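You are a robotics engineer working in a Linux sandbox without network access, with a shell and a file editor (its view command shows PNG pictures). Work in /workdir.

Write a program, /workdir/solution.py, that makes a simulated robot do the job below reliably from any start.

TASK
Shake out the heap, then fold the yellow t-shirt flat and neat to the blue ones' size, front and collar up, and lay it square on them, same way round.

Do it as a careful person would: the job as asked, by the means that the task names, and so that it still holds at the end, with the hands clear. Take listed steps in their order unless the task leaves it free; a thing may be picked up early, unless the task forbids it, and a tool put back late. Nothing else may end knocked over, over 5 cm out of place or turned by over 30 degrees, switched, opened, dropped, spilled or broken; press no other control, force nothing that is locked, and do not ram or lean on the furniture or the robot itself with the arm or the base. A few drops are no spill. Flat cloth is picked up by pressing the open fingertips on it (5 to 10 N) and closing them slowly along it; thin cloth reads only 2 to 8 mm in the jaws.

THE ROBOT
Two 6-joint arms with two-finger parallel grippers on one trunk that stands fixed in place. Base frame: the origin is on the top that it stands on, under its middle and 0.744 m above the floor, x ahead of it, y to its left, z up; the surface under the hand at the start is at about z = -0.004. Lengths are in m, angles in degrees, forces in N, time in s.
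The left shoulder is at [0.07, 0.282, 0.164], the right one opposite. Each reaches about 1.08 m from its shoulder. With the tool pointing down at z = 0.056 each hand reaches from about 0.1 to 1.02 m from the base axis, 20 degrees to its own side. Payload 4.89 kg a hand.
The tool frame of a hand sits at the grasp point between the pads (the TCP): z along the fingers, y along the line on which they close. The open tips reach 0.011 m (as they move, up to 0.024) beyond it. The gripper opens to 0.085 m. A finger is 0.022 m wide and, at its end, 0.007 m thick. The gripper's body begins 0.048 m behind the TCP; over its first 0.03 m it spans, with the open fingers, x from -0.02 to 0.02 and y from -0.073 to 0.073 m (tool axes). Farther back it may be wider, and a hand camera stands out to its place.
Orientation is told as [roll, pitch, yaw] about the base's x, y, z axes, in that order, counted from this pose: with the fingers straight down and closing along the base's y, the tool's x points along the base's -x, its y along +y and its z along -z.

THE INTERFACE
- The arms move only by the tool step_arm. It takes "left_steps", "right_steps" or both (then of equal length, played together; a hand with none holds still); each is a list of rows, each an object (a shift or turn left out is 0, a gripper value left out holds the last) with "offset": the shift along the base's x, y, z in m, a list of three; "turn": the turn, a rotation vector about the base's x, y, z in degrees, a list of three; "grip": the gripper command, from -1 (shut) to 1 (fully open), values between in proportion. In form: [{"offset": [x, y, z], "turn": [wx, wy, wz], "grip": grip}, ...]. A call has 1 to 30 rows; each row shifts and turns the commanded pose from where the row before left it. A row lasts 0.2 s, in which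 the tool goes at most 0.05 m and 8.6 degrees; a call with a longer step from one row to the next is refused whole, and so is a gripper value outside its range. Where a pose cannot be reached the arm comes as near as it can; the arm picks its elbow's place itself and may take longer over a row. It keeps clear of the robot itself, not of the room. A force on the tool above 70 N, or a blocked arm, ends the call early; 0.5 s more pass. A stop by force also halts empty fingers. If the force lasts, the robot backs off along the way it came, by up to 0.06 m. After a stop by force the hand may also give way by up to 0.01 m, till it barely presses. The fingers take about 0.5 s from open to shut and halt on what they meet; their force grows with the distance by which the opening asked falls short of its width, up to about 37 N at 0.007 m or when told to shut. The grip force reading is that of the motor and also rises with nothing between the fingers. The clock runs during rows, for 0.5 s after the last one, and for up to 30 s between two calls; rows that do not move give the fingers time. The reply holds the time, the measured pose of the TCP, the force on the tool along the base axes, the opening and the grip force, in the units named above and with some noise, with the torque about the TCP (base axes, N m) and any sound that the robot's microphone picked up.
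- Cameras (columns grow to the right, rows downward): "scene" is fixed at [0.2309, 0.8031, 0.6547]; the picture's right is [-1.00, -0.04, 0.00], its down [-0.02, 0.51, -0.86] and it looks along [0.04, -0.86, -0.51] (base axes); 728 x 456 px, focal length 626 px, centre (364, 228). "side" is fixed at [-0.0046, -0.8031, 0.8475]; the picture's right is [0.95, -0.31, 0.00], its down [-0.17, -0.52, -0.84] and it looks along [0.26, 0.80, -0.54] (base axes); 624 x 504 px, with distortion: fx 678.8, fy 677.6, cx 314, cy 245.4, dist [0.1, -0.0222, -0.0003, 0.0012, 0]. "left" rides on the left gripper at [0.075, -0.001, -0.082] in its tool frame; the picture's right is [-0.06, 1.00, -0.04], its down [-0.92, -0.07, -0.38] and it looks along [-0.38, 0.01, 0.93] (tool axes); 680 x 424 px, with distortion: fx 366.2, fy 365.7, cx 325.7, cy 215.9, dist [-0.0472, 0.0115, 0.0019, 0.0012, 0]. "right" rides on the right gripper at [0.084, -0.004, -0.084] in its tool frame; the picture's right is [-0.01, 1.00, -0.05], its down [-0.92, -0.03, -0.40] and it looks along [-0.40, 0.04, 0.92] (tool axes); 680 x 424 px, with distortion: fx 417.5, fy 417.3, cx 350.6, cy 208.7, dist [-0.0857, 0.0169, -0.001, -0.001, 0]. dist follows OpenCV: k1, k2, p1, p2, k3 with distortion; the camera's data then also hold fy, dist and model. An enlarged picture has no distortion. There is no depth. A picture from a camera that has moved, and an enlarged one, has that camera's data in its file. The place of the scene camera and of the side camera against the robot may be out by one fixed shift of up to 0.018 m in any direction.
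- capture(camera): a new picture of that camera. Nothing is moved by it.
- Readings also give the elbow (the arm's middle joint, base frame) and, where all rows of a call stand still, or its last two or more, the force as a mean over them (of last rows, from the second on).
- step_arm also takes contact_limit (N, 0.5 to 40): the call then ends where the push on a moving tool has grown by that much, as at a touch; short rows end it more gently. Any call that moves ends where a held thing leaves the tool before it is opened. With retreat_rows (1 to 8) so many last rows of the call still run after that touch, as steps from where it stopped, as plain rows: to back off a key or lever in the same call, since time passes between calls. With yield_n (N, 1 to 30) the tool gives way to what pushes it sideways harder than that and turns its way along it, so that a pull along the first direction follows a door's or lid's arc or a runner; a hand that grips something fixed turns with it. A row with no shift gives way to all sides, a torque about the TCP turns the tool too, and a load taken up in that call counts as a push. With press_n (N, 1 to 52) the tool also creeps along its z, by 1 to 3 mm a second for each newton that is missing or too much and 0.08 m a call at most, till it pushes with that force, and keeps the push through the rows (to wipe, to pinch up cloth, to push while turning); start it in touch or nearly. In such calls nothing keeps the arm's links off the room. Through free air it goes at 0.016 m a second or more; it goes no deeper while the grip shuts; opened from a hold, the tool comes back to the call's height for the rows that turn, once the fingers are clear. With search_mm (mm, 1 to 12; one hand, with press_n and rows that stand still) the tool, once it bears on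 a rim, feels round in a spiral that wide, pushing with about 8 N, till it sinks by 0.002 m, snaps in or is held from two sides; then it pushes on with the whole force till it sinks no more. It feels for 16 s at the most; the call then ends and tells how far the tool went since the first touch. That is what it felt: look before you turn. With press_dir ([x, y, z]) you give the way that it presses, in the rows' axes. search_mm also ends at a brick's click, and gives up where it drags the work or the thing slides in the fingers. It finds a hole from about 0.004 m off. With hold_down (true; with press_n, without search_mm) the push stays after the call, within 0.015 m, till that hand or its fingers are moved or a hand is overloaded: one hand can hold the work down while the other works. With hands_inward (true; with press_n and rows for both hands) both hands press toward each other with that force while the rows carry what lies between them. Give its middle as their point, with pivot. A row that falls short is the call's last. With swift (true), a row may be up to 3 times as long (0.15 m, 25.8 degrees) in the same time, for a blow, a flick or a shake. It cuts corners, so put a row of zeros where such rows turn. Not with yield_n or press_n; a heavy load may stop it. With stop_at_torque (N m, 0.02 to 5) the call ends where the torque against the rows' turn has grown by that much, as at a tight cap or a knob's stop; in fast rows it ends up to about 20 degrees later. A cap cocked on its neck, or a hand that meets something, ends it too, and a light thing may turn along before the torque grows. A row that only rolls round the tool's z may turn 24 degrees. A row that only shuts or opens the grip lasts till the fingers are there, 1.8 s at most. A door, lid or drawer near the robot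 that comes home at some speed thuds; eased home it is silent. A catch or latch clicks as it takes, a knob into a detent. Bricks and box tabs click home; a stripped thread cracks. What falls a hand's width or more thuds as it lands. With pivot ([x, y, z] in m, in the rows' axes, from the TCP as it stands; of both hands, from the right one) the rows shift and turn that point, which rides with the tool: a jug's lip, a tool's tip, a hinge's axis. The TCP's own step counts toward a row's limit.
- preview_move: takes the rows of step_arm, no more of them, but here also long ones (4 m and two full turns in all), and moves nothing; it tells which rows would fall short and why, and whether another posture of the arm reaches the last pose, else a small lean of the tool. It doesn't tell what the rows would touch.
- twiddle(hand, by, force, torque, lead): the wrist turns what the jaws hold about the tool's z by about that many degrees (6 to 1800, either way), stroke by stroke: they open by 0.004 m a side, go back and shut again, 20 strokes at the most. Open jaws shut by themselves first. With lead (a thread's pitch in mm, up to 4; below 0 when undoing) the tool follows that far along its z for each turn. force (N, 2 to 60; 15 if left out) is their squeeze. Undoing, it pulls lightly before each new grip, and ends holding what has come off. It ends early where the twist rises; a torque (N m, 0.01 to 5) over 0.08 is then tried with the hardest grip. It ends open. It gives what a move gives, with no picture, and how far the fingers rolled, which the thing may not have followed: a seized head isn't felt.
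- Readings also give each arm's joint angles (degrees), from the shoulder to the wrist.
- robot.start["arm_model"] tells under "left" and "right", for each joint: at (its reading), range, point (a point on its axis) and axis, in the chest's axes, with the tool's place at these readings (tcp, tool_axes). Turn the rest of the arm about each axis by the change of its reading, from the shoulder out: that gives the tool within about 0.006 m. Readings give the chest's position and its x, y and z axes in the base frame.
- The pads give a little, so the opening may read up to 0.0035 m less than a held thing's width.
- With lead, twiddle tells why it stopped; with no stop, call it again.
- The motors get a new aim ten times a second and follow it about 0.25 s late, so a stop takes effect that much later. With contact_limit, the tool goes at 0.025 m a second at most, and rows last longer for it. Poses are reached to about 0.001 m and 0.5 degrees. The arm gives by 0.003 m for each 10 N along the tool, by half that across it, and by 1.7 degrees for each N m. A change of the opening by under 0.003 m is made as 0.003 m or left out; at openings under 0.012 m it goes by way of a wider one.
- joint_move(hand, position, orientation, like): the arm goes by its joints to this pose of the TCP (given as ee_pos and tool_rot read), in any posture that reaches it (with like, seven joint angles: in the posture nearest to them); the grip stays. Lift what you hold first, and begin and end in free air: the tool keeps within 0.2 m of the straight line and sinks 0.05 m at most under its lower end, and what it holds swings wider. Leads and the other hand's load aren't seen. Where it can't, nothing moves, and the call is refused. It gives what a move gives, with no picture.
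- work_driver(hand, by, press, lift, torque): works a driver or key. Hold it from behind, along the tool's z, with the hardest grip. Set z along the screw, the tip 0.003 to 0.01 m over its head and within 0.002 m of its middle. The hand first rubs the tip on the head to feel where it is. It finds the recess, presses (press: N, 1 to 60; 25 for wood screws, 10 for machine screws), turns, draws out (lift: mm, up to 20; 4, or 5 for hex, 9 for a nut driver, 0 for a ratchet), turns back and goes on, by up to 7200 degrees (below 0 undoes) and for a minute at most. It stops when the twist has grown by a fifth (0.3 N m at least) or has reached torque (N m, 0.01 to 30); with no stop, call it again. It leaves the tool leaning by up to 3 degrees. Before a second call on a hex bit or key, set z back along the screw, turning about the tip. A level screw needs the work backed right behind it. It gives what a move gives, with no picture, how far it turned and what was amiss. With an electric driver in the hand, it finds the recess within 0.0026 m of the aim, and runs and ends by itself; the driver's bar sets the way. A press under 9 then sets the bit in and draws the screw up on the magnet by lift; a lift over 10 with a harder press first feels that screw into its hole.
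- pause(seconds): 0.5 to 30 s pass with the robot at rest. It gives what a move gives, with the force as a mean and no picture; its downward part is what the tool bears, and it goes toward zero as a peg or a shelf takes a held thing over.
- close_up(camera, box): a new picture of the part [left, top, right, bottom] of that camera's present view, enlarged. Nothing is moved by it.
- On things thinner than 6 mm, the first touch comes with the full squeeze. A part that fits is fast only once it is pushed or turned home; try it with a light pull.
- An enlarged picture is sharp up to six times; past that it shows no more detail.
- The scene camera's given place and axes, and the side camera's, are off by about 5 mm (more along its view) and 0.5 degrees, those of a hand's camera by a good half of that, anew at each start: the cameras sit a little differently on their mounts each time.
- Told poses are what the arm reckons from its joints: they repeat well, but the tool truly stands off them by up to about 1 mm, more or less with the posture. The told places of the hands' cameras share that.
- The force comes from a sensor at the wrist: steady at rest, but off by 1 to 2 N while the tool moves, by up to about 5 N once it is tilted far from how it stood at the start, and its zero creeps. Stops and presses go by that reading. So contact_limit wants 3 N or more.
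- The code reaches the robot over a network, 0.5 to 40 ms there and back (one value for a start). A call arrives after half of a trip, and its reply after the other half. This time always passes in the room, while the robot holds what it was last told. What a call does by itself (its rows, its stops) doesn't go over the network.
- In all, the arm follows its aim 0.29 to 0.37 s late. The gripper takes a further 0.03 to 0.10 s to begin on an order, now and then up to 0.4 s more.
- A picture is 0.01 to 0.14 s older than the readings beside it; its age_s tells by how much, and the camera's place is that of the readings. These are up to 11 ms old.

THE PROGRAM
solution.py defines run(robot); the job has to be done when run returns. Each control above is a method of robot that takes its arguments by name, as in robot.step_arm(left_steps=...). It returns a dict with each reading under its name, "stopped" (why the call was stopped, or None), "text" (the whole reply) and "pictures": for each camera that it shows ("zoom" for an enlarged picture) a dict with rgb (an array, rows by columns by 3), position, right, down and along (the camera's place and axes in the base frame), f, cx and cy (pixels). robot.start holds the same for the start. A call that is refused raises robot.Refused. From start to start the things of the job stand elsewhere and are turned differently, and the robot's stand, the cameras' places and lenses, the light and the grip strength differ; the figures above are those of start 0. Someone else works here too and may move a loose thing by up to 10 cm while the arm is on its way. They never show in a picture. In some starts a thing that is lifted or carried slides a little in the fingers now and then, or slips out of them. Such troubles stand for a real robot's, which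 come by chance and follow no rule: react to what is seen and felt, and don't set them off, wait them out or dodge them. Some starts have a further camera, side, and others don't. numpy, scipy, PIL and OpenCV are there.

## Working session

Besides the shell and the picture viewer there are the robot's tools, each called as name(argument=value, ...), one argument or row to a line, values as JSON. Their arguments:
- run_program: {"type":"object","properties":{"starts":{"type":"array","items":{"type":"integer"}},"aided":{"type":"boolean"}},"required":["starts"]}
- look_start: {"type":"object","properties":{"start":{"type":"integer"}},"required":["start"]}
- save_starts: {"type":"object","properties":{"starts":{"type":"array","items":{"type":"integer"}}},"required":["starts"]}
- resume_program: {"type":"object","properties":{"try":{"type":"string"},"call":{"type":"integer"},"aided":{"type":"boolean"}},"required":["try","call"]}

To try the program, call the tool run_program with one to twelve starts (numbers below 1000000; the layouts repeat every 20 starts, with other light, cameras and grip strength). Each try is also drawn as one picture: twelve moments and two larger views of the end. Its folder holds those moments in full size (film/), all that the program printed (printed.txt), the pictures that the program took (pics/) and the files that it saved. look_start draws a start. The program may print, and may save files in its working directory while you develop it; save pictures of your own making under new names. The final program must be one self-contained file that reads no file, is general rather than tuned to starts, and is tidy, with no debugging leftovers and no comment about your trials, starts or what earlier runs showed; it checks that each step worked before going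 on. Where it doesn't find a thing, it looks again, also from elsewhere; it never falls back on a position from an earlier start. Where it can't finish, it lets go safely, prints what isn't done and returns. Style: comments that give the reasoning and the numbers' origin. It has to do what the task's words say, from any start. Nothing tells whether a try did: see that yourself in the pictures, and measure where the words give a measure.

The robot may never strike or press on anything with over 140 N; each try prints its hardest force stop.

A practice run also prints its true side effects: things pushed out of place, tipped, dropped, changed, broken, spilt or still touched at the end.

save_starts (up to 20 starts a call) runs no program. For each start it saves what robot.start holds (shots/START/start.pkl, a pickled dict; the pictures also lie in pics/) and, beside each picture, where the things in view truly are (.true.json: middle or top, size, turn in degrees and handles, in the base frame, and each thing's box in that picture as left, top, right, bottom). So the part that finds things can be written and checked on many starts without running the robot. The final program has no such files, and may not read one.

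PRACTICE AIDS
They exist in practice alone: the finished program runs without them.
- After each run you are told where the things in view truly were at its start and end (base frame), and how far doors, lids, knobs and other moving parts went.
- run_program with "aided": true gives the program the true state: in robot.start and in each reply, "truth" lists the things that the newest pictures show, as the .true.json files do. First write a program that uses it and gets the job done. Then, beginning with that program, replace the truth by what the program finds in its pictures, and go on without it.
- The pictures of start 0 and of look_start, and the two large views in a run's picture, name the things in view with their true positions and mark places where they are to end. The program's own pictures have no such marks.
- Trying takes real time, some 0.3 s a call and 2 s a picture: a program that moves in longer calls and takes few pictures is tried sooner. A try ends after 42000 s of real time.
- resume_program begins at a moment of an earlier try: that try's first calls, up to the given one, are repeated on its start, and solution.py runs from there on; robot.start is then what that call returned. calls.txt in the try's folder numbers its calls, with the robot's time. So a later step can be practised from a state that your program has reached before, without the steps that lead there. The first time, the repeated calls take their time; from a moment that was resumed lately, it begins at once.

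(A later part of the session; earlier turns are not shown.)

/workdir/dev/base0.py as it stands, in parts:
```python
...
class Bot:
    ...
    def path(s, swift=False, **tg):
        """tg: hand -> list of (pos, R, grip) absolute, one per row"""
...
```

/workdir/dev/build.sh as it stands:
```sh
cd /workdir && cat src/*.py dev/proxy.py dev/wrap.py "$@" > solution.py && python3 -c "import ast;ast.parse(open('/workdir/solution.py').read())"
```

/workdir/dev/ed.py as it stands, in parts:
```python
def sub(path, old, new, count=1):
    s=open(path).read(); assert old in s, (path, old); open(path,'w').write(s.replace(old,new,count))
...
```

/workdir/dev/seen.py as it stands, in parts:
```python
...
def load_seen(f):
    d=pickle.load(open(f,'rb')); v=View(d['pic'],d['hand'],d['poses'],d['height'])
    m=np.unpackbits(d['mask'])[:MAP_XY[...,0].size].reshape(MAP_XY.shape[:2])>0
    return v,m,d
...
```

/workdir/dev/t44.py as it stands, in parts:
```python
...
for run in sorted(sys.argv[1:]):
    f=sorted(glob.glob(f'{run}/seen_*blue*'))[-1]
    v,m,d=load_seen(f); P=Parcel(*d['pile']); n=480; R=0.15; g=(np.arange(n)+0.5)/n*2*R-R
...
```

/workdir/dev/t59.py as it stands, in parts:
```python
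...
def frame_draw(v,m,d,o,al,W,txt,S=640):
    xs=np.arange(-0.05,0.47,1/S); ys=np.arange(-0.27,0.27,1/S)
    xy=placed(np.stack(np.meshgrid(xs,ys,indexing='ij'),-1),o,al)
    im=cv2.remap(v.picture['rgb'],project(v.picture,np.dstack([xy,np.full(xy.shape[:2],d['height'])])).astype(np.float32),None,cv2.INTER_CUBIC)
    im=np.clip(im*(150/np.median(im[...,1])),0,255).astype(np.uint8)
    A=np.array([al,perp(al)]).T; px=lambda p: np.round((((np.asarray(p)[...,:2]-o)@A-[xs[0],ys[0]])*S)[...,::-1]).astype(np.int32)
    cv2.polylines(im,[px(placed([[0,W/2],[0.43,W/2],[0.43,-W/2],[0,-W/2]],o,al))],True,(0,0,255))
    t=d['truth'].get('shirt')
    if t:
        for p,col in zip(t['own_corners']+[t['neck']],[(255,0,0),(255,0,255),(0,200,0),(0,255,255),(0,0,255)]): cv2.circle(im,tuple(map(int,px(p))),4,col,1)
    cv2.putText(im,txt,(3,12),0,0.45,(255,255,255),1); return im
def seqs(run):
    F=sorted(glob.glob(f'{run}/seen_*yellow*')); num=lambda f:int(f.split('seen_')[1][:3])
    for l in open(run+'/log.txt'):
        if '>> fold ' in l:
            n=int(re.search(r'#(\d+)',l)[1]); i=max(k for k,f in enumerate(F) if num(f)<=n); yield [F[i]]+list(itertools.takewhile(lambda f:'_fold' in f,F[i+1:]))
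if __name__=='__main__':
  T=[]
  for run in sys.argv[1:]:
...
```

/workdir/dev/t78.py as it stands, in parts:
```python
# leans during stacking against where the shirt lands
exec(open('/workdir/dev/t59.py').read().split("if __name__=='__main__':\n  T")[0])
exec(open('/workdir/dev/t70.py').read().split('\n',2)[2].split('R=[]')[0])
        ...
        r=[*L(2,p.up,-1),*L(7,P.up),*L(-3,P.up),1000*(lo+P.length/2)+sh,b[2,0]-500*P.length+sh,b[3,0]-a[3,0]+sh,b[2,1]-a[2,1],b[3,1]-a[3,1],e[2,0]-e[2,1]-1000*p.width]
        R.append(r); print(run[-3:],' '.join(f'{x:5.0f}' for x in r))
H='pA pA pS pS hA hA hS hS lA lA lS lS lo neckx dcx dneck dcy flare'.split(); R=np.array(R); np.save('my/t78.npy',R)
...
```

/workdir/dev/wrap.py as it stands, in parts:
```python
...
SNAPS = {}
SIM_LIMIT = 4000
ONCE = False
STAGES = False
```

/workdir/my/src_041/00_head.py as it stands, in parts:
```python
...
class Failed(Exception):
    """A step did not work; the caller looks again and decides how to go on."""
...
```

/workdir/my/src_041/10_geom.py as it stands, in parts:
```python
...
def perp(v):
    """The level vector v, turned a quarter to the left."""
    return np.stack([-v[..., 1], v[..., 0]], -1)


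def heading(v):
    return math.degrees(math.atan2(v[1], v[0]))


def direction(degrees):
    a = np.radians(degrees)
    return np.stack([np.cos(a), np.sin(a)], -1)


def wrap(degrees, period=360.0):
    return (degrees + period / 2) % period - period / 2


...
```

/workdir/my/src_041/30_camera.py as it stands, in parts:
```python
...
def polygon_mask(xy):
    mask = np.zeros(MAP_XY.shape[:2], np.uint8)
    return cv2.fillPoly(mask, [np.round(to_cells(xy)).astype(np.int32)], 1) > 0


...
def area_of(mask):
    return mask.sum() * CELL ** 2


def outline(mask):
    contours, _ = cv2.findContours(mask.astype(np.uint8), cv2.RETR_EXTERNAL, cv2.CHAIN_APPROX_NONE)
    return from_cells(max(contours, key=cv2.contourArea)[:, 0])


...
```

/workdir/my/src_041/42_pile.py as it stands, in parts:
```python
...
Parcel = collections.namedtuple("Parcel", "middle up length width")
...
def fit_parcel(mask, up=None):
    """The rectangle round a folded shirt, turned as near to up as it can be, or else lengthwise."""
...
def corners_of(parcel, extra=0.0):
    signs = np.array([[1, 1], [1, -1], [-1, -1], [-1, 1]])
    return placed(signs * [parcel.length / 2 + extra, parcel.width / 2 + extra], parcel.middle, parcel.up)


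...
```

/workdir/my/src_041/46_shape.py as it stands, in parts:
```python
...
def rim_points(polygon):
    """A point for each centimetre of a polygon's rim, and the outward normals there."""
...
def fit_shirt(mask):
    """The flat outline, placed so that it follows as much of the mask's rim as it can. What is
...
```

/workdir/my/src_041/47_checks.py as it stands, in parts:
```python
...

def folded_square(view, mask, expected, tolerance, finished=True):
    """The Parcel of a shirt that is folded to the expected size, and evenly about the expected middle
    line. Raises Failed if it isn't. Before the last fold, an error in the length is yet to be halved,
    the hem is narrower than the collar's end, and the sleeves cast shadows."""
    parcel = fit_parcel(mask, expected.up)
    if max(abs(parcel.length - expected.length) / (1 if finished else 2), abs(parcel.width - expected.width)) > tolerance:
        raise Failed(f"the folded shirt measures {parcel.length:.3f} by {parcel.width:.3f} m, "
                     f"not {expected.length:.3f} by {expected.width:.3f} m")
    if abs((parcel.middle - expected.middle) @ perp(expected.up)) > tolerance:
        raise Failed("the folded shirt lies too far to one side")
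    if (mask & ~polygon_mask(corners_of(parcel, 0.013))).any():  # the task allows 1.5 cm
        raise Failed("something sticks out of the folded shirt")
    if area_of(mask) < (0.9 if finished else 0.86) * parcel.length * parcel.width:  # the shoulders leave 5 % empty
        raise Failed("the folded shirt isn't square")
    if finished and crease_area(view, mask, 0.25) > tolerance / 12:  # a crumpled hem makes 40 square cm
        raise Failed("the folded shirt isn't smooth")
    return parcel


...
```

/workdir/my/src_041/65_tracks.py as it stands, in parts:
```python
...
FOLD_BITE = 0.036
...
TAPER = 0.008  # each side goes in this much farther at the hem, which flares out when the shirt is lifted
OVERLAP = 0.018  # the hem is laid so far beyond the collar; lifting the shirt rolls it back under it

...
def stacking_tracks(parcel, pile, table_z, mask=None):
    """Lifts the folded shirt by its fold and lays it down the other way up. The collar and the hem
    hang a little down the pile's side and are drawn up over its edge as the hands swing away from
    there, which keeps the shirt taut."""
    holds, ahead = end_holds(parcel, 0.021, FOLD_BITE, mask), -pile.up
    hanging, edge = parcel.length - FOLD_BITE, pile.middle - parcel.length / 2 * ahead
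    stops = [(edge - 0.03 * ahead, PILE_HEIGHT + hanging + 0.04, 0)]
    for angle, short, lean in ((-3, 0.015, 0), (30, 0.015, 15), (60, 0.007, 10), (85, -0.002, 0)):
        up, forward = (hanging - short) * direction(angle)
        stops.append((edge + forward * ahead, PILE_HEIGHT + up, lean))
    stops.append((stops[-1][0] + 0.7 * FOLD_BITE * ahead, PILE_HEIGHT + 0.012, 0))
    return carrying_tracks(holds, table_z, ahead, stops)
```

View /workdir/my/m.png

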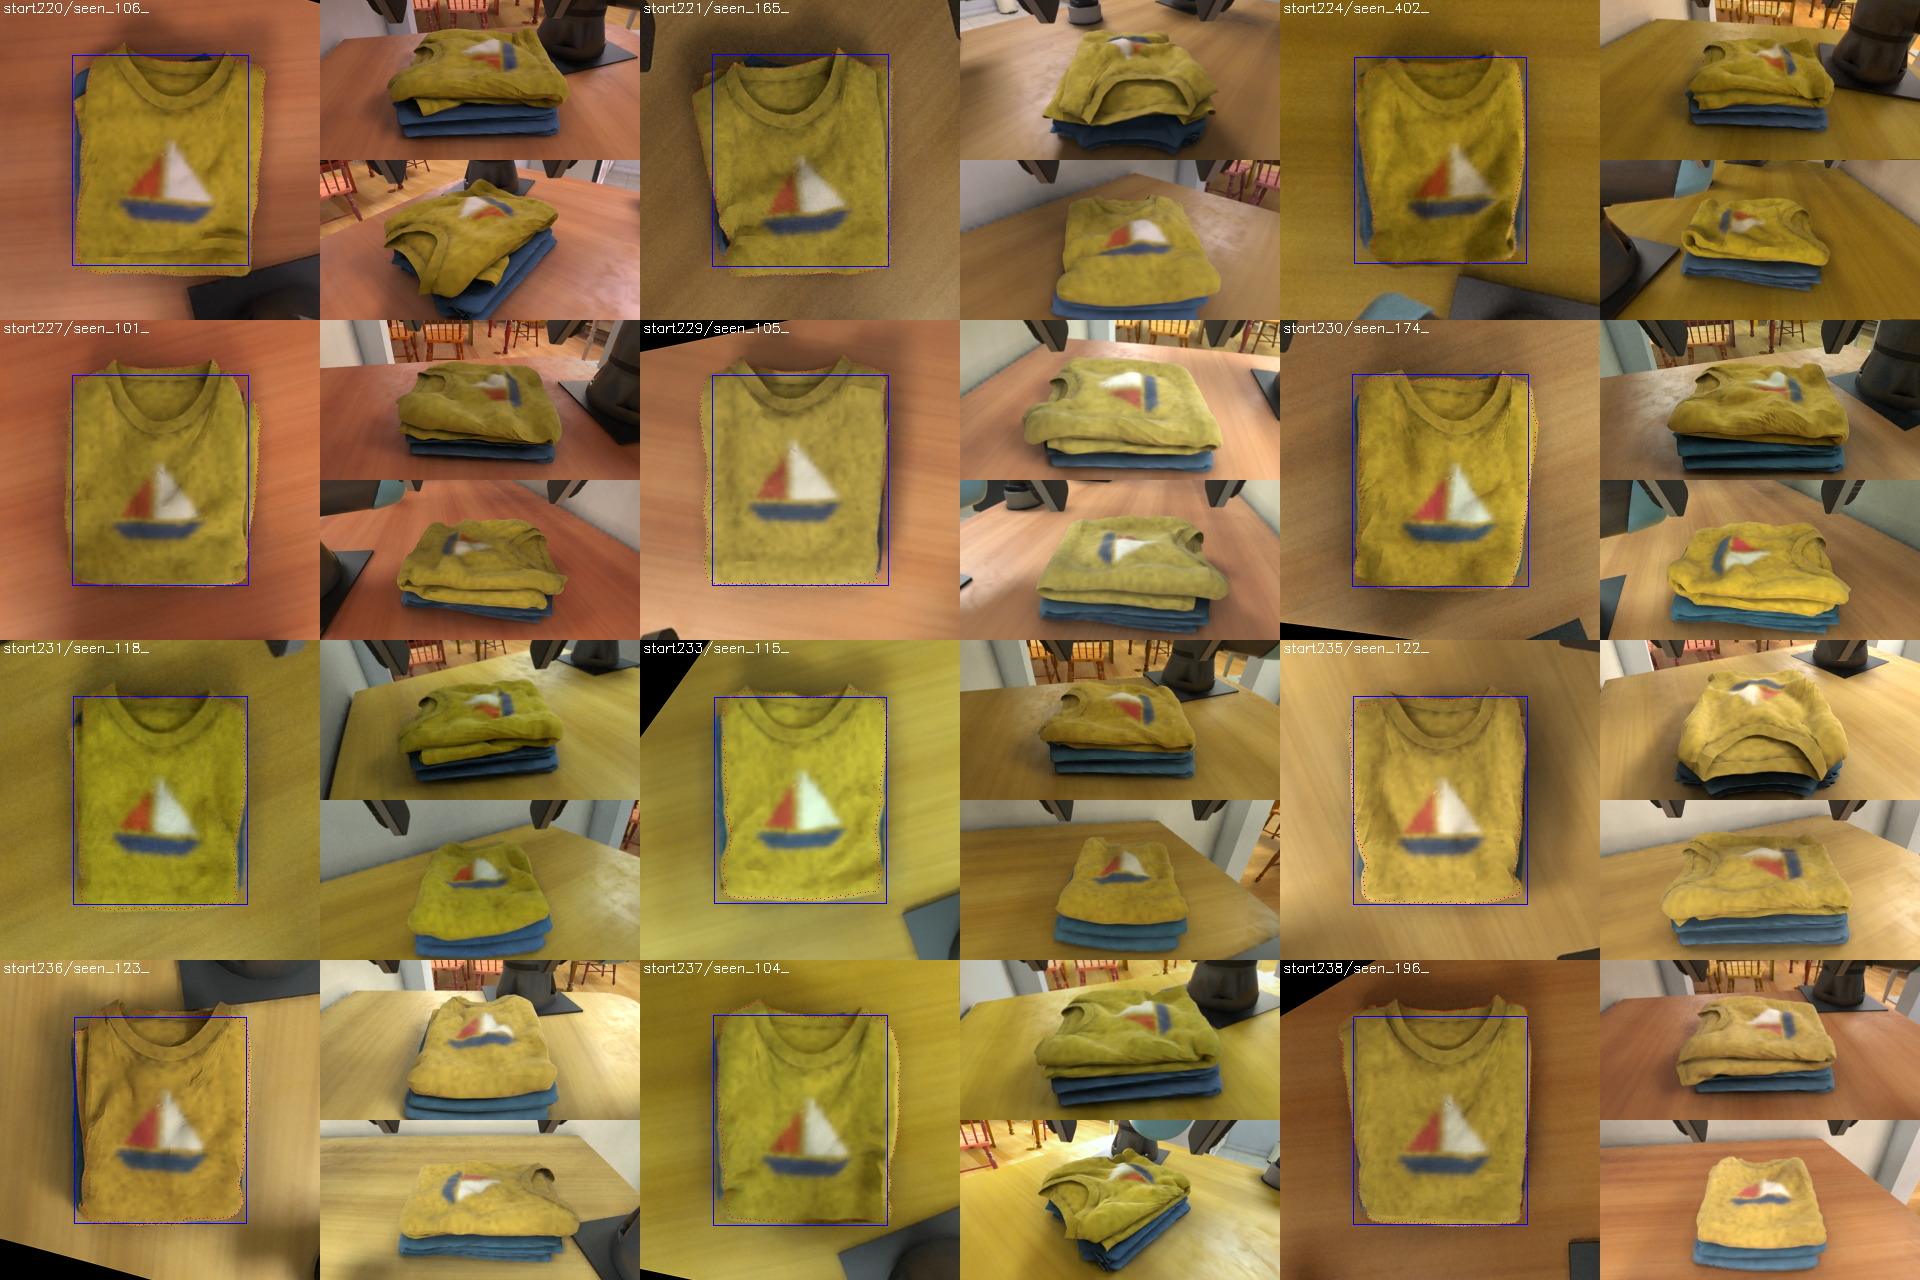

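```bash
cd /workdir && cat > dev/t79.py <<'EOF'
# stricter measures of what sticks out; hem against neck before and after stacking
exec(open('/workdir/dev/t59.py').read().split("if __name__=='__main__':\n  T")[0])
def stick(m,P):
    pts,nr=rim_points(outline(m)); rim=outline(m); out=[]
    for a in (P.up,-P.up,perp(P.up),-perp(P.up)): out.append((rim@a).max()-np.median(pts[nr@a>0.7]@a))
    return 1000*np.array(out)
R=[]
for run in sys.argv[1:]:
    F=sorted(glob.glob(f'{run}/seen_*yellow*')); _,mb,db=load_seen(sorted(glob.glob(f'{run}/seen_*blue*'))[-1])
    for S in seqs(run):
        A=[(f,area_of(load_seen(f)[1])) for f in S]; pa=[f for f,a in A if a<0.055][-1:]
        nxt=[f for f in itertools.takewhile(lambda f:'_stack' in f,F[F.index(S[-1])+1:]) if pickle.load(open(f,'rb'))['height']>0.03]
        if not(pa and nxt): continue
        _,m0,d0=load_seen(S[0]); s=fit_shirt(m0); _,m1,d1=load_seen(pa[0]); _,m2,d2=load_seen(nxt[0]); P=Parcel(*d2['pile']); p=fit_parcel(m1,-s.down); top=fit_parcel(m2,P.up)
        def hem(d,P):
            t=d['truth'].get('shirt'); return 1000*(np.mean(t['own_corners'][:2],0)-t['neck'])[:2]@P.up if t else np.nan
        t=d2['truth'].get('shirt')
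        r=[*stick(m2,top),*stick(m2,P),*stick(mb,P),hem(d1,p),hem(d2,P),1000*(t['neck'][2]-t['centre'][2]) if t else np.nan,1000*(p.length-P.length),1000*(top.length-P.length)]
        R.append(r); print(run[-3:],' '.join(f'{x:5.0f}' for x in r))
print('   ',' '.join(f'{x:>5}' for x in 'up dn l r Pup Pdn Pl Pr Bup Bdn Bl Br hem0 hem1 neckz L0 L1'.split())); print('avg',' '.join(f'{x:5.0f}' for x in np.nanmean(R,0))); print('std',' '.join(f'{x:5.0f}' for x in np.nanstd(R,0)))
EOF
python3 dev/t79.py runs/037_* runs/040_* runs/041_*
```

```text
168     9     3     6     7    11     2     3    10    11     2     2     2    21    -6   -11    14     7
168    11     2     3     2     9     2     4     4    11     2     2     2    22    -9   -11    12     5
169     8     3    11     6    10     4     7     9     9     2     3     2    27    -2    -3    13     5
169    10     3    15    13     9     3    14    15     9     2     3     2    18   -13    -8    14    10
171    11     4     3     3    15     3     5     4     9     3     2     3    10   -23    -8    12    13
171    16     4     4     6    13     4     4     8     9     2     3     3    16    -8    -9    13    10
175     7     3     5     5    10     5    11     2     7     2     2     3    15   -19    -6    16     7
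175     9     3     5    15    10     3     6    14     7     3     2     2    17    -7    -9    11     1
178     9     2     4     4    10     3     2     6     8     3     2     2    11   -13    -8    11    12
178     8     3     4     4     9     5     4     4     9     2     2     2    20    -2    -5    10     2
184     9     3     7    12     9     3     7    12    10     2     3     2    25     1    -5    16     7
184    12     6    16     9    13     7    14    10     9     2     2     3    22    -3    -6    13     7
185    11     3     4     8    10     3     5     8    10     3     4     2    27    -9    -3    14     8
187    12     2     4     5    15     3     3     7     8     3     3     2    19    -7    -6    22     8
187    12     2    12     3    12     2    12     3     9     2     3     2    26   -12    -6    20     7
190    15     3     8     4    10     2    13     5     9     2     2     2    15   -14    -9     7     4
190    10     4     5     5    13     3     5     4     9     2     2     2     9   -22    -3     9    13
193    11     2     2     5    14     4     6     5     8     2     2     2    24   -10    -5    13     8
193    10     2     7     5    13     3     5     7     8     2     2     2    22    -7    -6     8     4
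196     6     3     2     3     7     2     3     2    10     2     4     2     5   -24    -9     6     4
200    14     5     5     5    17     3     7     7    10     3     2     3    13   -15    -4     9     5
201    10     2     4     5    15     4     8     5     9     2     3     2     6    -6    -6     0     0
202    11     2     5    19    11     2     4    21     8     2     2     2    13   -18    -9    15    10
203     7     2    12     3     7     2    10     4     9     2     3     3    22    -9   -10    11     5
204    13     3     6     8    11     7    11     5    10     2     2     3    18   -12    -1     9     4
205    18     4    14     5    20     2    21     7    10     2     3     2    14    -7     5    15     4
206     4     4     5     3     5     3     5     2     9     2     2     3   -16   -45   -13     7    15
208    11     3     5    10     8     5     9     6     8     2     2     2     6   -21   -10     5     5
209     7     2    11     6     8     2     9     8    10     2     4     2    14   -10    -9    15     6
212    10     3     6     4    11     2     7     3     9     2     2     3    11    -8   -10     7     4
219    11     4     7     5    10     7    11     2    10     2     3     2    12   -12   -10     4     5
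220    13     3     9     4    15     2     7     6    10     2     2     2   nan   nan   nan     7     9
221    13     5    12     9    17     3    16     2     8     3     2     2   nan   nan   nan    12     3
224    12     3     6     7    13     4     4     8     8     2     3     2   nan   nan   nan    18    -1
224     7     6     3     4    14    13    10     2     9     2     4     2   nan   nan   nan    15   -29
224     5     4    10     5     9     3    13     6     8     2     3     2   nan   nan   nan    18    -5
227     7     3     2     4     7     2     3     6    10     2     3     3   nan   nan   nan    11    11
229    10     2     4     6    11     2     5     6    10     2     3     2   nan   nan   nan     3    12
230     7     1     3     7     5     2     7     9     9     2     2     2   nan   nan   nan    11     1
231    11     2    12     5    11     2    11     4    10     2     3     2   nan   nan   nan    13     6
233     7     2     6     6     6     3     5     7     9     2     3     2   nan   nan   nan     8     2
235     7     3     3     6     9     2     5     5     9     2     3     2   nan   nan   nan    17    -1
236     7     4     6     5     5     3     9     4     9     2     3     2   nan   nan   nan    11     5
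237    13     2     6     4    14     3     5     4     9     2     2     3   nan   nan   nan     8     2
238    14     3     6    10    19     5    10     4     9     3     2     2   nan   nan   nan    17    11
238     8     3    10     4    10     2    12     4     9     3     2     2   nan   nan   nan    18    13
       up    dn     l     r   Pup   Pdn    Pl    Pr   Bup   Bdn    Bl    Br  hem0  hem1 neckz    L0    L1
avg    10     3     7     6    11     3     8     6     9     2     3     2    16   -12    -7    12     5
std     3     1     4     3     3     2     4     4     1     0     1     0     8     9     4     5     7
```

```bash
cd /workdir && cat > dev/t80.py <<'EOF'
exec(open('/workdir/dev/t79.py').read().split("R=[]")[0])
for run in sys.argv[1:]:
    F=sorted(glob.glob(f'{run}/seen_*yellow*'))
    for S in seqs(run):
        s=fit_shirt(load_seen(S[0])[1]); o=[]
        nxt=[f for f in itertools.takewhile(lambda f:'_stack' in f,F[F.index(S[-1])+1:]) if pickle.load(open(f,'rb'))['height']>0.03]
        for f in S[2:]+nxt:
            m=load_seen(f)[1]
            if area_of(m)<0.088: o.append(('S' if area_of(m)>0.055 else 'E' if f in nxt else 'P')+f'{stick(m,fit_parcel(m,-s.down)).max():.0f}')
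        print(run[-3:],*o,end=' | ')
EOF
python3 dev/t80.py runs/036_* runs/037_* runs/040_* runs/041_*; python3 dev/t68.py runs/041_start224 runs/041_start238 runs/041_start221
```

```text
140 S11 P5 E10 | 142 S13 P8 E19 | 143 S10 P6 E11 E16 | 144 S8 S9 | 144 S14 P6 E14 E13 | 145 S8 P12 E6 E8 | 146 S9 P6 E7 | 148 S9 S10 S10 P7 E9 | 152 S8 P6 E10 E14 | 154 S13 P5 E10 E8 | 157 S13 P7 E8 E7 | 159 S9 P5 E14 E13 | 161 S11 | 168 S10 S8 S10 P3 E9 | 168 S10 S10 P5 E11 | 169 S9 S8 P6 E11 E8 | 169 S11 S11 P8 E15 E14 | 171 S8 S7 P7 E11 E14 | 171 S9 S9 P4 E16 | 175 S12 S13 P13 E7 E10 | 175 S12 S11 P5 E15 | 178 S8 S8 P7 E9 E9 | 178 S10 S10 P6 E8 | 184 S8 S9 P4 E12 E15 | 184 S9 S10 P6 E16 E14 | 185 S10 S10 P3 E11 E10 | 187 S14 S13 P4 E12 | 187 S12 S11 P6 E12 | 190 S8 S10 P6 E15 E12 | 190 S19 S18 P8 E10 | 193 S8 S8 P5 E11 | 193 S11 S12 P6 E10 E12 | 196 S15 S13 P15 E6 | 196 | 200 S14 P5 E14 E16 | 201 S7 P9 P7 E10 E12 | 202 S11 P13 E19 | 203 S10 P5 E12 | 204 S10 P4 E13 | 205 S9 P10 E18 E14 | 206 S9 P9 E5 E4 | 208 S11 S9 P10 E11 | 209 S15 P7 E11 | 212 S10 P3 E10 | 219 S9 P4 E11 E13 | 220 S13 P7 E13 | 221 S7 P6 E13 | 224 S10 P8 E12 E9 | 224 S10 P5 E7 E10 | 224 S10 P4 E10 | 227 S9 P8 E7 | 229 S16 P4 E10 | 230 S9 P4 E7 | 231 S10 P5 E12 | 233 S8 P5 E7 | 235 S11 P3 E7 | 236 S9 P7 E7 | 237 S8 P4 E13 | 238 S7 P10 E14 E14 | 238 S10 P7 E10 | 
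```

View /workdir/my/m.png

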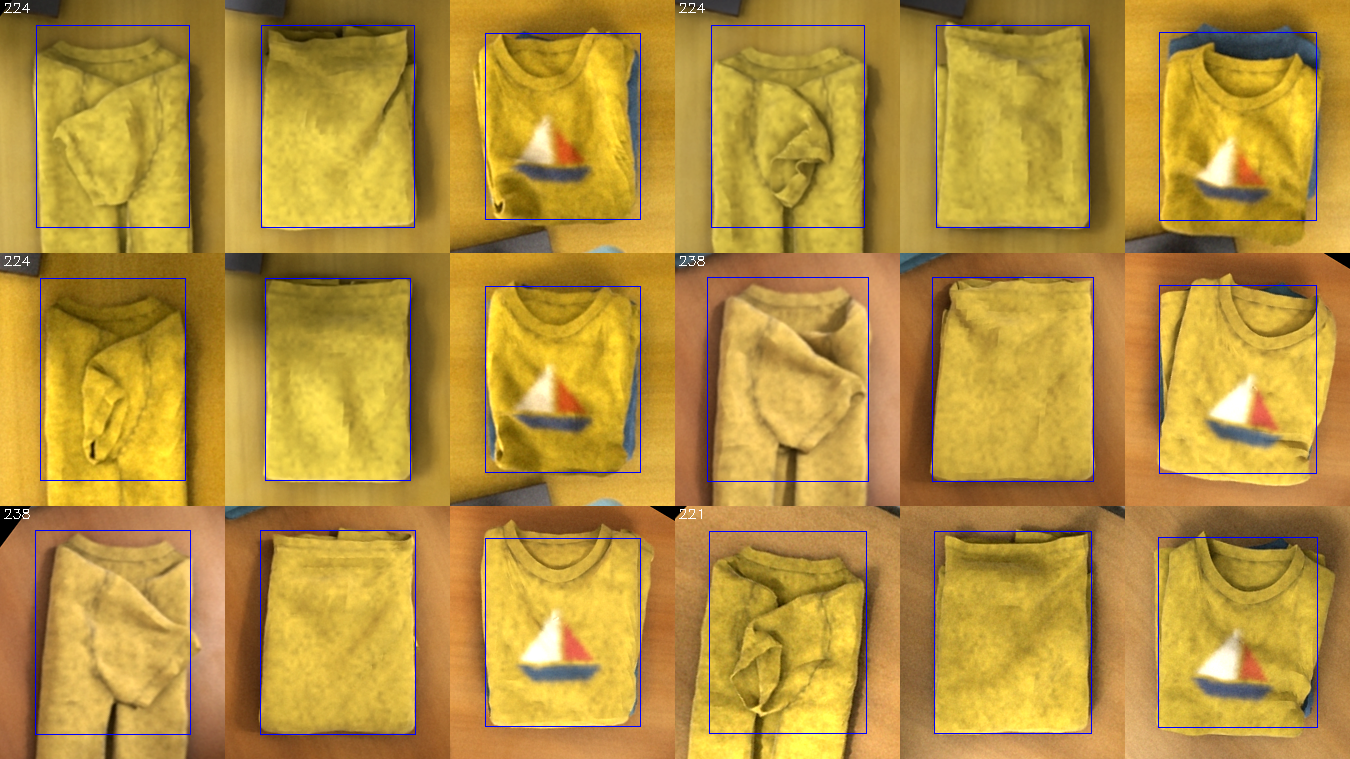

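```bash
cd /workdir && cat > /tmp/e5.py <<'EOF'
import sys; sys.path.insert(0,'/workdir/dev')
from ed import *
sub('src/65_tracks.py','OVERLAP = 0.018','OVERLAP = 0.03')
sub('src/65_tracks.py','''    hanging, edge = parcel.length - FOLD_BITE, pile.middle - parcel.length / 2 * ahead
''','''    length = parcel.length - OVERLAP / 2  # once the hem is level with the collar
    hanging, edge = length - FOLD_BITE, pile.middle - length / 2 * ahead
''')
sub('src/47_checks.py','''def folded_square(''','''def overhang_of(mask, parcel):
    """How far the rim sticks out beyond the line that it mostly keeps, on the worst of the four sides."""
    rim = outline(mask)
    points, normals = rim_points(rim)
    sides = direction(heading(parcel.up) + np.arange(0, 360, 90))
    return max((rim @ side).max() - np.median(points[normals @ side > 0.7] @ side) for side in sides)


def folded_square(''')
sub('src/47_checks.py','''    if (mask & ~polygon_mask(corners_of(parcel, 0.013))).any():  # the task allows 1.5 cm
        raise Failed("something sticks out of the folded shirt")
''','')
sub('src/47_checks.py','''    if finished and crease_area''','''    if overhang_of(mask, parcel) > (0.014 if finished else 0.022):  # the task allows 1.5 cm
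        raise Failed("something sticks out of the folded shirt")
    if finished and crease_area''')
sub('dev/wrap.py','SIM_LIMIT = 4000\nONCE = False','SIM_LIMIT = 480\nONCE = True')
EOF
python3 /tmp/e5.py; sh dev/build.sh dev/res.py && timeout 500 python3 dev/fake2.py runs/036_start140 2>&1 | tail -15
```

```text
runs/036_start140 72 ['l0.0', 'l0.0', 'r3.4', 'r1.0']
```

run_program(
  starts=[240,241,242,243,244,245,246,248,252,254,258,259],
  aided=true,
)

```text
start 240: the program ran to its end; ended at 284 s after 129 calls; force stops 0; side effects: none; picture: runs/042_start240/film.png
truly, at the start (base frame, m): yellow t-shirt middle [0.184, 0.101, 0.026], its own corners (two of the hem, then the upper outer ends) [[0.154, 0.086, 0.004], [0.18, 0.083, -0.003], [0.253, 0.024, -0.003], [0.144, 0.197, -0.003]], the middle of its top edge [0.225, 0.124, -0.002], 22% lying open
truly, at the end (base frame, m): yellow t-shirt middle [0.299, -0.328, 0.047], its own corners (two of the hem, then the upper outer ends) [[0.421, -0.286, 0.043], [0.375, -0.405, 0.045], [0.346, -0.369, 0.053], [0.345, -0.299, 0.044]], the middle of its top edge [0.4, -0.354, 0.04], 26% lying open; folded blue t-shirt middle [0.311, -0.333, 0.025]; folded blue t-shirt middle [0.306, -0.326, 0.005]

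start 241: the program ran to its end; ended at 266 s after 108 calls; force stops 0; side effects: none; picture: runs/042_start241/film.png
truly, at the start (base frame, m): yellow t-shirt middle [0.038, 0.154, 0.025], its own corners (two of the hem, then the upper outer ends) [[0.013, 0.132, 0.003], [0.039, 0.135, -0.004], [0.125, 0.096, -0.005], [-0.024, 0.237, -0.004]], the middle of its top edge [0.073, 0.186, -0.004], 22% lying open; folded blue t-shirt middle [0.368, -0.078, 0.024]; folded blue t-shirt middle [0.366, -0.07, 0.004]
truly, at the end (base frame, m): yellow t-shirt middle [0.36, -0.066, 0.046], its own corners (two of the hem, then the upper outer ends) [[0.488, -0.095, 0.044], [0.425, -0.175, 0.043], [0.376, -0.028, 0.058], [0.37, -0.118, 0.041]], the middle of its top edge [0.449, -0.118, 0.047], 29% lying open; folded blue t-shirt middle [0.368, -0.078, 0.023]; folded blue t-shirt middle [0.366, -0.07, 0.004]
Trying again: the folded shirt measures 0.213 by 0.197 m, not 0.210 by 0.175 m
Not done: the shirt doesn't lie neatly folded on the pile: the folded shirt measures 0.220 by 0.196 m, not 0.210 by 0.175 m

start 242: the program ran to its end; ended at 244 s after 118 calls; force stops 0; side effects: none; picture: runs/042_start242/film.png
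truly, at the start (base frame, m): yellow t-shirt middle [0.254, -0.08, 0.028], its own corners (two of the hem, then the upper outer ends) [[0.224, -0.097, 0.006], [0.251, -0.099, -0.001], [0.326, -0.156, -0.001], [0.21, 0.014, -0.001]], the middle of its top edge [0.294, -0.056, 0.0], 21% lying open; folded blue t-shirt middle [0.467, -0.372, 0.028]; folded blue t-shirt middle [0.465, -0.364, 0.008]
truly, at the end (base frame, m): yellow t-shirt middle [0.471, -0.369, 0.051], its own corners (two of the hem, then the upper outer ends) [[0.581, -0.401, 0.047], [0.54, -0.44, 0.056], [0.487, -0.387, 0.05], [0.46, -0.43, 0.058]], the middle of its top edge [0.566, -0.433, 0.045], 26% lying open; folded blue t-shirt middle [0.467, -0.372, 0.027]; folded blue t-shirt middle [0.465, -0.364, 0.007]
Trying again: the shirt's edges are off those of the pile
Not done: the shirt doesn't lie neatly folded on the pile: the shirt's edges are off those of the pile

start 243: the program ran to its end; ended at 504 s after 236 calls; force stops 1, the hardest at 100 N; side effects: none; picture: runs/042_start243/film.png
truly, at the start (base frame, m): yellow t-shirt middle [0.151, -0.04, 0.024], its own corners (two of the hem, then the upper outer ends) [[0.118, -0.049, 0.002], [0.143, -0.058, -0.005], [0.201, -0.131, -0.005], [0.133, 0.062, -0.004]], the middle of its top edge [0.196, -0.027, -0.004], 21% lying open; folded blue t-shirt middle [0.411, -0.348, 0.024]; folded blue t-shirt middle [0.404, -0.343, 0.004]
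truly, at the end (base frame, m): yellow t-shirt middle [0.406, -0.345, 0.046], its own corners (two of the hem, then the upper outer ends) [[0.516, -0.274, 0.041], [0.511, -0.373, 0.043], [0.428, -0.287, 0.047], [0.409, -0.326, 0.048]], the middle of its top edge [0.514, -0.35, 0.045], 27% lying open; folded blue t-shirt middle [0.411, -0.347, 0.023]; folded blue t-shirt middle [0.404, -0.342, 0.003]
Trying again: stopped in row 5 (right hand): the force on the tool passed its limit at 100 N (the readings are from after the stop); the commanded pose is now the measured one

start 244: the program ran to its end; ended at 297 s after 123 calls; force stops 0; side effects: none; picture: runs/042_start244/film.png
truly, at the start (base frame, m): yellow t-shirt middle [0.178, -0.03, 0.023], its own corners (two of the hem, then the upper outer ends) [[0.146, -0.041, 0.001], [0.172, -0.048, -0.006], [0.236, -0.117, -0.007], [0.152, 0.07, -0.006]], the middle of its top edge [0.222, -0.013, -0.006], 22% lying open
truly, at the end (base frame, m): yellow t-shirt middle [0.291, -0.187, 0.035], its own corners (two of the hem, then the upper outer ends) [[0.376, -0.173, 0.041], [0.411, -0.299, 0.04], [0.298, -0.199, 0.039], [0.308, -0.109, 0.016]], the middle of its top edge [0.369, -0.127, 0.004], 24% lying open; folded blue t-shirt middle [0.289, -0.276, 0.021]; folded blue t-shirt middle [0.282, -0.272, 0.002]
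Trying again: the folded shirt measures 0.186 by 0.262 m, not 0.211 by 0.177 m
Not done: the shirt doesn't lie neatly folded on the pile: the folded shirt measures 0.212 by 0.285 m, not 0.211 by 0.177 m

start 245: the program ran to its end; ended at 278 s after 128 calls; force stops 0; side effects: none; picture: runs/042_start245/film.png
truly, at the start (base frame, m): yellow t-shirt middle [0.276, 0.149, 0.027], its own corners (two of the hem, then the upper outer ends) [[0.243, 0.142, 0.005], [0.267, 0.132, -0.002], [0.322, 0.056, -0.002], [0.262, 0.252, -0.002]], the middle of its top edge [0.321, 0.161, -0.002], 22% lying open; folded blue t-shirt middle [0.476, -0.171, 0.027]; folded blue t-shirt middle [0.469, -0.167, 0.007]
truly, at the end (base frame, m): yellow t-shirt middle [0.478, -0.173, 0.05], its own corners (two of the hem, then the upper outer ends) [[0.563, -0.143, 0.047], [0.59, -0.199, 0.044], [0.504, -0.11, 0.051], [0.505, -0.15, 0.048]], the middle of its top edge [0.586, -0.182, 0.046], 25% lying open; folded blue t-shirt middle [0.475, -0.173, 0.026]; folded blue t-shirt middle [0.469, -0.167, 0.006]
Trying again: the shirt's edges are off those of the pile
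Not done: the shirt doesn't lie neatly folded on the pile: the collar isn't in the middle

start 246: the program ran to its end; ended at 307 s after 129 calls; force stops 0; side effects: none; picture: runs/042_start246/film.png
truly, at the start (base frame, m): yellow t-shirt middle [0.162, 0.035, 0.03], its own corners (two of the hem, then the upper outer ends) [[0.128, 0.031, 0.008], [0.152, 0.018, 0.001], [0.198, -0.063, 0.001], [0.16, 0.138, 0.001]], the middle of its top edge [0.209, 0.041, 0.001], 21% lying open; folded blue t-shirt middle [0.392, -0.256, 0.03]; folded blue t-shirt middle [0.384, -0.255, 0.009]
truly, at the end (base frame, m): yellow t-shirt middle [0.382, -0.259, 0.053], its own corners (two of the hem, then the upper outer ends) [[0.456, -0.162, 0.05], [0.484, -0.217, 0.057], [0.406, -0.244, 0.051], [0.411, -0.294, 0.054]], the middle of its top edge [0.458, -0.189, 0.059], 25% lying open; folded blue t-shirt middle [0.392, -0.255, 0.029]; folded blue t-shirt middle [0.384, -0.255, 0.009]

start 248: the program ran to its end; ended at 461 s after 197 calls; force stops 0; side effects: none; picture: runs/042_start248/film.png
truly, at the start (base frame, m): yellow t-shirt middle [0.153, -0.19, 0.023], its own corners (two of the hem, then the upper outer ends) [[0.136, -0.219, 0.0], [0.16, -0.208, -0.007], [0.254, -0.219, -0.007], [0.069, -0.131, -0.006]], the middle of its top edge [0.176, -0.149, -0.006], 22% lying open; folded blue t-shirt middle [0.44, -0.317, 0.022]; folded blue t-shirt middle [0.431, -0.319, 0.002]
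truly, at the end (base frame, m): yellow t-shirt middle [0.427, -0.33, 0.043], its own corners (two of the hem, then the upper outer ends) [[0.465, -0.215, 0.028], [0.511, -0.269, 0.043], [0.455, -0.332, 0.044], [0.474, -0.33, 0.04]], the middle of its top edge [0.48, -0.236, 0.041], 25% lying open; folded blue t-shirt middle [0.44, -0.318, 0.021]; folded blue t-shirt middle [0.431, -0.319, 0.002]
Trying again: the folded shirt measures 0.438 by 0.198 m, not 0.417 by 0.174 m
Trying again: the folded shirt measures 0.435 by 0.198 m, not 0.417 by 0.174 m

start 252: the program ran to its end; ended at 262 s after 112 calls; force stops 0; side effects: none; picture: runs/042_start252/film.png
truly, at the start (base frame, m): yellow t-shirt middle [0.223, -0.007, 0.026], its own corners (two of the hem, then the upper outer ends) [[0.191, -0.019, 0.004], [0.217, -0.026, -0.003], [0.283, -0.092, -0.003], [0.194, 0.092, -0.002]], the middle of its top edge [0.266, 0.011, -0.002], 21% lying open; folded blue t-shirt middle [0.441, -0.254, 0.026]; folded blue t-shirt middle [0.437, -0.246, 0.006]
truly, at the end (base frame, m): yellow t-shirt middle [0.429, -0.245, 0.048], its own corners (two of the hem, then the upper outer ends) [[0.553, -0.259, 0.05], [0.521, -0.313, 0.048], [0.474, -0.216, 0.051], [0.425, -0.226, 0.047]], the middle of its top edge [0.525, -0.285, 0.056], 26% lying open; folded blue t-shirt middle [0.441, -0.254, 0.025]; folded blue t-shirt middle [0.437, -0.246, 0.005]

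start 254: the program ran to its end; ended at 250 s after 107 calls; force stops 0; side effects: none; picture: runs/042_start254/film.png
truly, at the start (base frame, m): yellow t-shirt middle [0.197, 0.119, 0.024], its own corners (two of the hem, then the upper outer ends) [[0.165, 0.107, 0.002], [0.191, 0.101, -0.005], [0.256, 0.034, -0.006], [0.168, 0.219, -0.005]], the middle of its top edge [0.24, 0.137, -0.005], 22% lying open; folded blue t-shirt middle [0.326, -0.213, 0.023]; folded blue t-shirt middle [0.332, -0.207, 0.003]
truly, at the end (base frame, m): yellow t-shirt middle [0.332, -0.212, 0.048], its own corners (two of the hem, then the upper outer ends) [[0.382, -0.315, 0.045], [0.309, -0.304, 0.054], [0.395, -0.227, 0.053], [0.283, -0.246, 0.047]], the middle of its top edge [0.325, -0.327, 0.051], 25% lying open; folded blue t-shirt middle [0.326, -0.213, 0.022]; folded blue t-shirt middle [0.332, -0.207, 0.003]

start 258: the program ran to its end; ended at 394 s after 182 calls; force stops 0; side effects: none; picture: runs/042_start258/film.png
truly, at the start (base frame, m): yellow t-shirt middle [0.141, 0.123, 0.026], its own corners (two of the hem, then the upper outer ends) [[0.107, 0.122, 0.004], [0.129, 0.107, -0.003], [0.168, 0.022, -0.003], [0.147, 0.226, -0.003]], the middle of its top edge [0.188, 0.125, -0.003], 21% lying open; folded blue t-shirt middle [0.311, -0.188, 0.026]; folded blue t-shirt middle [0.305, -0.182, 0.005]
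truly, at the end (base frame, m): yellow t-shirt middle [0.31, -0.188, 0.049], its own corners (two of the hem, then the upper outer ends) [[0.411, -0.182, 0.043], [0.402, -0.227, 0.042], [0.347, -0.188, 0.041], [0.328, -0.181, 0.055]], the middle of its top edge [0.42, -0.194, 0.043], 24% lying open; folded blue t-shirt middle [0.311, -0.189, 0.025]; folded blue t-shirt middle [0.305, -0.183, 0.005]
Trying again: something sticks out of the folded shirt
Trying again: something sticks out of the folded shirt

start 259: the program ran to its end; ended at 293 s after 131 calls; force stops 0; side effects: none; picture: runs/042_start259/film.png
truly, at the start (base frame, m): yellow t-shirt middle [0.203, 0.072, 0.021], its own corners (two of the hem, then the upper outer ends) [[0.175, 0.054, -0.001], [0.201, 0.053, -0.008], [0.279, 0.0, -0.008], [0.156, 0.164, -0.008]], the middle of its top edge [0.243, 0.098, -0.008], 21% lying open; folded blue t-shirt middle [0.239, -0.192, 0.02]; folded blue t-shirt middle [0.234, -0.185, 0.0]
truly, at the end (base frame, m): yellow t-shirt middle [0.237, -0.193, 0.044], its own corners (two of the hem, then the upper outer ends) [[0.361, -0.176, 0.039], [0.32, -0.257, 0.036], [0.258, -0.156, 0.043], [0.253, -0.26, 0.042]], the middle of its top edge [0.34, -0.231, 0.037], 25% lying open; folded blue t-shirt middle [0.239, -0.191, 0.019]; folded blue t-shirt middle [0.235, -0.184, 0.0]
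```

```bash
cd /workdir; grep -n -B8 -A8 'passed its limit' runs/042_start243/log.txt | cut -c1-420 | head -40; echo; grep -A22 '>> stack' runs/042_start244/log.txt | cut -c1-260; grep -l 'passed its limit' runs/0[234]*/log.txt
```

```text
82-[  423  108.0 #54]   6r swift=True l:[0.456,0.3492,0.2485] F[0.1,0.1,-0.5] o48.0 r:[0.4282,0.0553,0.3769] F[-0.1,-0.4,-1.9] o85.2 R[[0.1,-0.2,-10.3],[-0.7,20.2,-0.2]]
83-[  423  108.0 #55]   cap right spread_by_ends [[0.346, 0.069, 0.011], [0.438, 0.33, 0.002], [0.355, 0.017, -0.001], [0.291, -0.096, -0.005]] [0.455, -0.106, 0.006] 0.52 0.038
84-[  425  108.0 #55] >> spread_by_ends [0.259, 0.966]
85-[  426  108.0 #55] == best_laying [[4.82, ['left', 'right'], '<(11, 2, 6)>'], [[[[0.449, 0.343], [0.216, 0.976], 0.04, 0.0], [[0.373, -0.226], [-0.52, -0.854], 0.04, 0.0]], [0.464, 0.049], [0.996, 0.089]]] cpu 0.2
86-[  429  111.1 #56]   6r swift=True l:[0.4496,0.3318,0.0648] F[0.2,0.3,0.4] o60.0 r:[0.3771,-0.2183,0.0657] F[0.3,-0.6,0.4] o60.4 R[[0.2,-0.1,-12.5],[0.0,-0.2,-31.4]]
87-[  454  113.3 #57]   3r l:[0.4495,0.3325,0.0151] F[-0.1,-0.5,2.5] o60.4 r:[0.3766,-0.2185,0.0162] F[0.1,-0.3,0.8] o60.4 R[[0.1,-0.2,-12.5],[0.0,-0.2,-31.4]]
88-[  469  114.2 #58]   1r l:[0.4496,0.3324,0.0149] F[0.2,-0.3,3.1] o60.4 r:[0.3766,-0.2187,0.0142] F[0.0,-0.2,1.0] o60.4 R[[0.0,-0.2,-12.5],[0.0,-0.2,-31.4]]
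89-[  483  115.1 #59]   1r l:[0.4497,0.3324,0.0146] F[-0.7,0.3,5.5] o60.8 r:[0.3767,-0.2186,0.0135] F[0.0,0.0,1.4] o60.4 R[[-0.1,-0.2,-12.5],[-0.1,-0.2,-31.4]]
90:[  509  116.5 #60]   5r l:[0.4444,0.3134,0.0203] F[0.8,-1.4,3.4] o4.4 r:[0.3863,-0.2031,0.0173] F[1.1,0.5,2.4] o0.0 stops so far: 1, the hardest at 100 N stopped in row 5 (right hand): the force on the tool passed its limit at 100 N (the readings are from after the stop); the commanded pose is now the measured one R[[-0.6,-0.1,-12.6],[-0.2,0.0,-31.4]]
91:[  509  116.5 #60] !! pinch Failed('stopped in row 5 (right hand): the force on the tool passed its limit at 100 N (the readings are from after the stop); the commanded pose is now the measured one')
92:[  509  116.5 #60] !! spread_by_ends Failed('stopped in row 5 (right hand): the force on the tool passed its limit at 100 N (the readings are from after the stop); the commanded pose is now the measured one')
93-[  509  116.5 #60] >> free_the_hands
94-[  523  117.4 #61]   1r l:[0.4445,0.3143,0.0201] F[0.3,-1.0,3.8] o3.6 r:[0.3858,-0.2034,0.0173] F[0.4,-0.2,0.4] o0.0 stops so far: 1, the hardest at 100 N R[[-0.6,-0.1,-12.6],[-0.3,0.0,-31.3]]
95-[  538  118.7 #62]   1r l:[0.4445,0.3142,0.0192] F[0.2,0.3,0.6] o43.6 r:[0.3858,-0.2035,0.0171] F[0.1,-0.5,0.1] o44.4 stops so far: 1, the hardest at 100 N R[[-0.6,-0.1,-12.6],[-0.3,0.0,-31.3]]
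96-[  551  120.8 #63]   2r l:[0.4448,0.314,0.0891] F[0.1,0.1,-0.1] o43.6 r:[0.3868,-0.2028,0.0868] F[0.2,-0.3,-0.9] o44.4 stops so far: 1, the hardest at 100 N R[[-0.2,-0.1,-12.6],[-0.3,0.0,-31.3]]
97-[  551  120.8 #63] == free_the_hands [0.0, 0.0] cpu 0.0
98-[  552  122.8 #64]   6r swift=True l:[0.454,0.3515,0.2488] F[0.1,0.2,-0.1] o43.6 r:[0.4291,0.0549,0.3762] F[-0.1,-0.4,-2.1] o85.2 stops so far: 1, the hardest at 100 N R[[0.1,0.0,-9.9],[-1.1,20.2,0.0]]
99-[  553  122.8 #65]   cap right free_the_hands [[0.345, 0.072, 0.009], [0.443, 0.327, 0.004], [0.356, 0.018, -0.001], [0.292, -0.095, -0.005]] [0.457, -0.103, 0.006] 0.52 0.038
100-[  553  122.8 #65] >> draw_out [0.0, 0.0] 0.04

[ 1400  245.3 #101] >> stack [[0.239, -0.009], [-0.515, -0.857], 0.231, 0.178]
[ 1401  247.3 #102]   3r swift=True l:[0.1962,0.0444,0.4011] F[0.3,-0.5,-0.4] o85.0 r:[0.3295,-0.2701,0.3761] F[0.1,-0.3,0.1] o85.0 R[[-0.1,-0.3,-70.1],[3.4,20.8,0.4]]
[ 1402  247.3 #103]   cap right stack [[0.16, -0.096, -0.006], [0.219, -0.122, -0.006], [0.192, 0.036, 0.007], [0.27, -0.018, 0.008]] [0.201, -0.074, -0.006] 0.27 0.029
[ 1402  247.3 #103] == fit_pile [[0.287, -0.275], [0.974, 0.225], 0.211, 0.177] cpu 0.1
[ 1404  250.8 #104]   13r swift=True l:[0.365,0.0518,0.072] F[-0.2,0.0,0.6] o56.6 r:[0.2202,0.1253,0.0657] F[-0.5,-0.3,1.1] o52.3 R[[-10.4,9.8,-33.0],[0.0,-19.0,-30.8]]
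[ 1418  252.2 #105]   3r l:[0.3579,0.0502,0.0228] F[-0.2,-0.3,0.8] o56.6 r:[0.2288,0.1203,0.0196] F[0.3,-0.7,6.4] o52.6 R[[-10.4,9.8,-33.0],[-0.3,-19.1,-31.2]]
[ 1431  253.1 #106]   1r l:[0.3576,0.05,0.0216] F[-0.5,-0.5,0.7] o56.6 r:[0.2288,0.1203,0.0196] F[0.3,-0.7,6.5] o52.6 R[[-10.4,9.8,-33.0],[-0.3,-19.1,-31.2]]
[ 1443  253.9 #107]   1r l:[0.3578,0.0502,0.0204] F[-0.5,-0.4,1.0] o56.6 r:[0.2288,0.1203,0.0196] F[0.6,-0.7,6.7] o52.6 R[[-10.4,9.8,-33.0],[-0.3,-19.1,-31.2]]
[ 1478  255.6 #108]   5r l:[0.3456,0.0284,0.0224] F[0.4,2.6,11.0] o8.2 r:[0.2169,0.1004,0.024] F[1.2,1.1,4.3] o7.0 R[[-10.3,9.6,-32.9],[0.5,-19.1,-31.3]]
[ 1478  255.6 #108] == pinch True cpu 0.1
[ 1534  259.2 #109]   14r swift=True l:[0.4352,-0.3097,0.2773] F[-0.5,0.5,-0.6] o7.0 r:[0.3917,-0.1737,0.2803] F[-0.9,-0.2,0.8] o6.2 R[[-0.3,-0.2,-77.0],[33.5,-15.2,-86.8]]
[ 1641  263.6 #110]   14r l:[0.2459,-0.3534,0.0718] F[0.2,0.4,1.0] o6.6 r:[0.1981,-0.2176,0.0762] F[-0.1,-0.1,0.9] o5.9 R[[-44.9,-0.2,-76.8],[0.1,-18.7,-77.2]]
[ 1668  265.4 #111]   5r l:[0.2415,-0.3547,0.1161] F[-0.4,-0.4,0.2] o60.8 r:[0.1713,-0.214,0.1203] F[0.1,-0.4,-0.9] o60.1 R[[-44.8,-0.2,-76.8],[0.1,-18.8,-77.1]]
[ 1708  272.3 #112]   26r swift=True l:[0.1964,0.0437,0.2506] F[-0.1,-0.2,-0.2] o60.8 r:[0.2016,-0.3302,0.1171] F[-0.4,0.1,-0.3] o44.1 R[[0.1,-0.2,-70.1],[31.8,-7.8,-172.3]]
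[ 1712  276.2 #113]   16r l:[0.1965,0.0438,0.2514] F[0.0,-0.1,-0.3] o60.8 r:[0.1852,-0.2388,0.1578] F[0.6,-0.1,0.0] o44.1 R[[0.1,-0.2,-70.1],[10.2,-9.5,-168.7]]
[ 1716  282.1 #114]   25r swift=True l:[0.2468,-0.2847,0.1077] F[-0.1,-0.2,-0.4] o43.7 r:[0.0596,-0.9192,0.2512] F[-0.4,-0.1,0.1] o44.1 R[[-0.2,0.0,-166.8],[0.2,0.0,-90.2]]
[ 1736  285.5 #115]   14r l:[0.305,-0.2703,0.1583] F[0.0,-0.2,-0.4] o43.7 r:[0.0596,-0.9192,0.2512] F[0.0,-0.3,0.0] o44.1 R[[0.1,0.0,-166.7],[0.1,-0.1,-90.2]]
[ 1736  285.5 #115] == stack None cpu 0.9
[ 1738  288.4 #116]   10r swift=True l:[0.2297,-0.0502,0.2508] F[0.0,-0.7,-0.5] o43.7 r:[0.323,-0.2932,0.3773] F[-0.5,0.0,0.3] o84.6 R[[-0.1,-0.1,-69.9],[3.1,20.4,-29.6]]
[ 1739  288.4 #117]   cap right stack [[0.376, -0.173, 0.041], [0.411, -0.299, 0.04], [0.298, -0.199, 0.039], [0.308, -0.109, 0.016]] [0.369, -0.127, 0.004] 0.24 0.075
[ 1739  288.4 #117] !! folded_square Failed('the folded shirt measures 0.186 by 0.262 m, not 0.211 by 0.177 m')
[ 1739  288.4 #117] !! check_on_pile Failed('the folded shirt measures 0.186 by 0.262 m, not 0.211 by 0.177 m')
[ 1741  290.8 #118]   2r swift=True l:[0.2294,-0.0514,0.2509] F[0.2,-0.5,-0.5] o43.7 r:[0.413,-0.2354,0.3724] F[0.2,0.0,-0.2] o84.6 R[[-0.1,0.0,-70.0],[-3.2,30.8,-31.1]]
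runs/031_start121/log.txt
runs/036_start144/log.txt
runs/042_start243/log.txt
```

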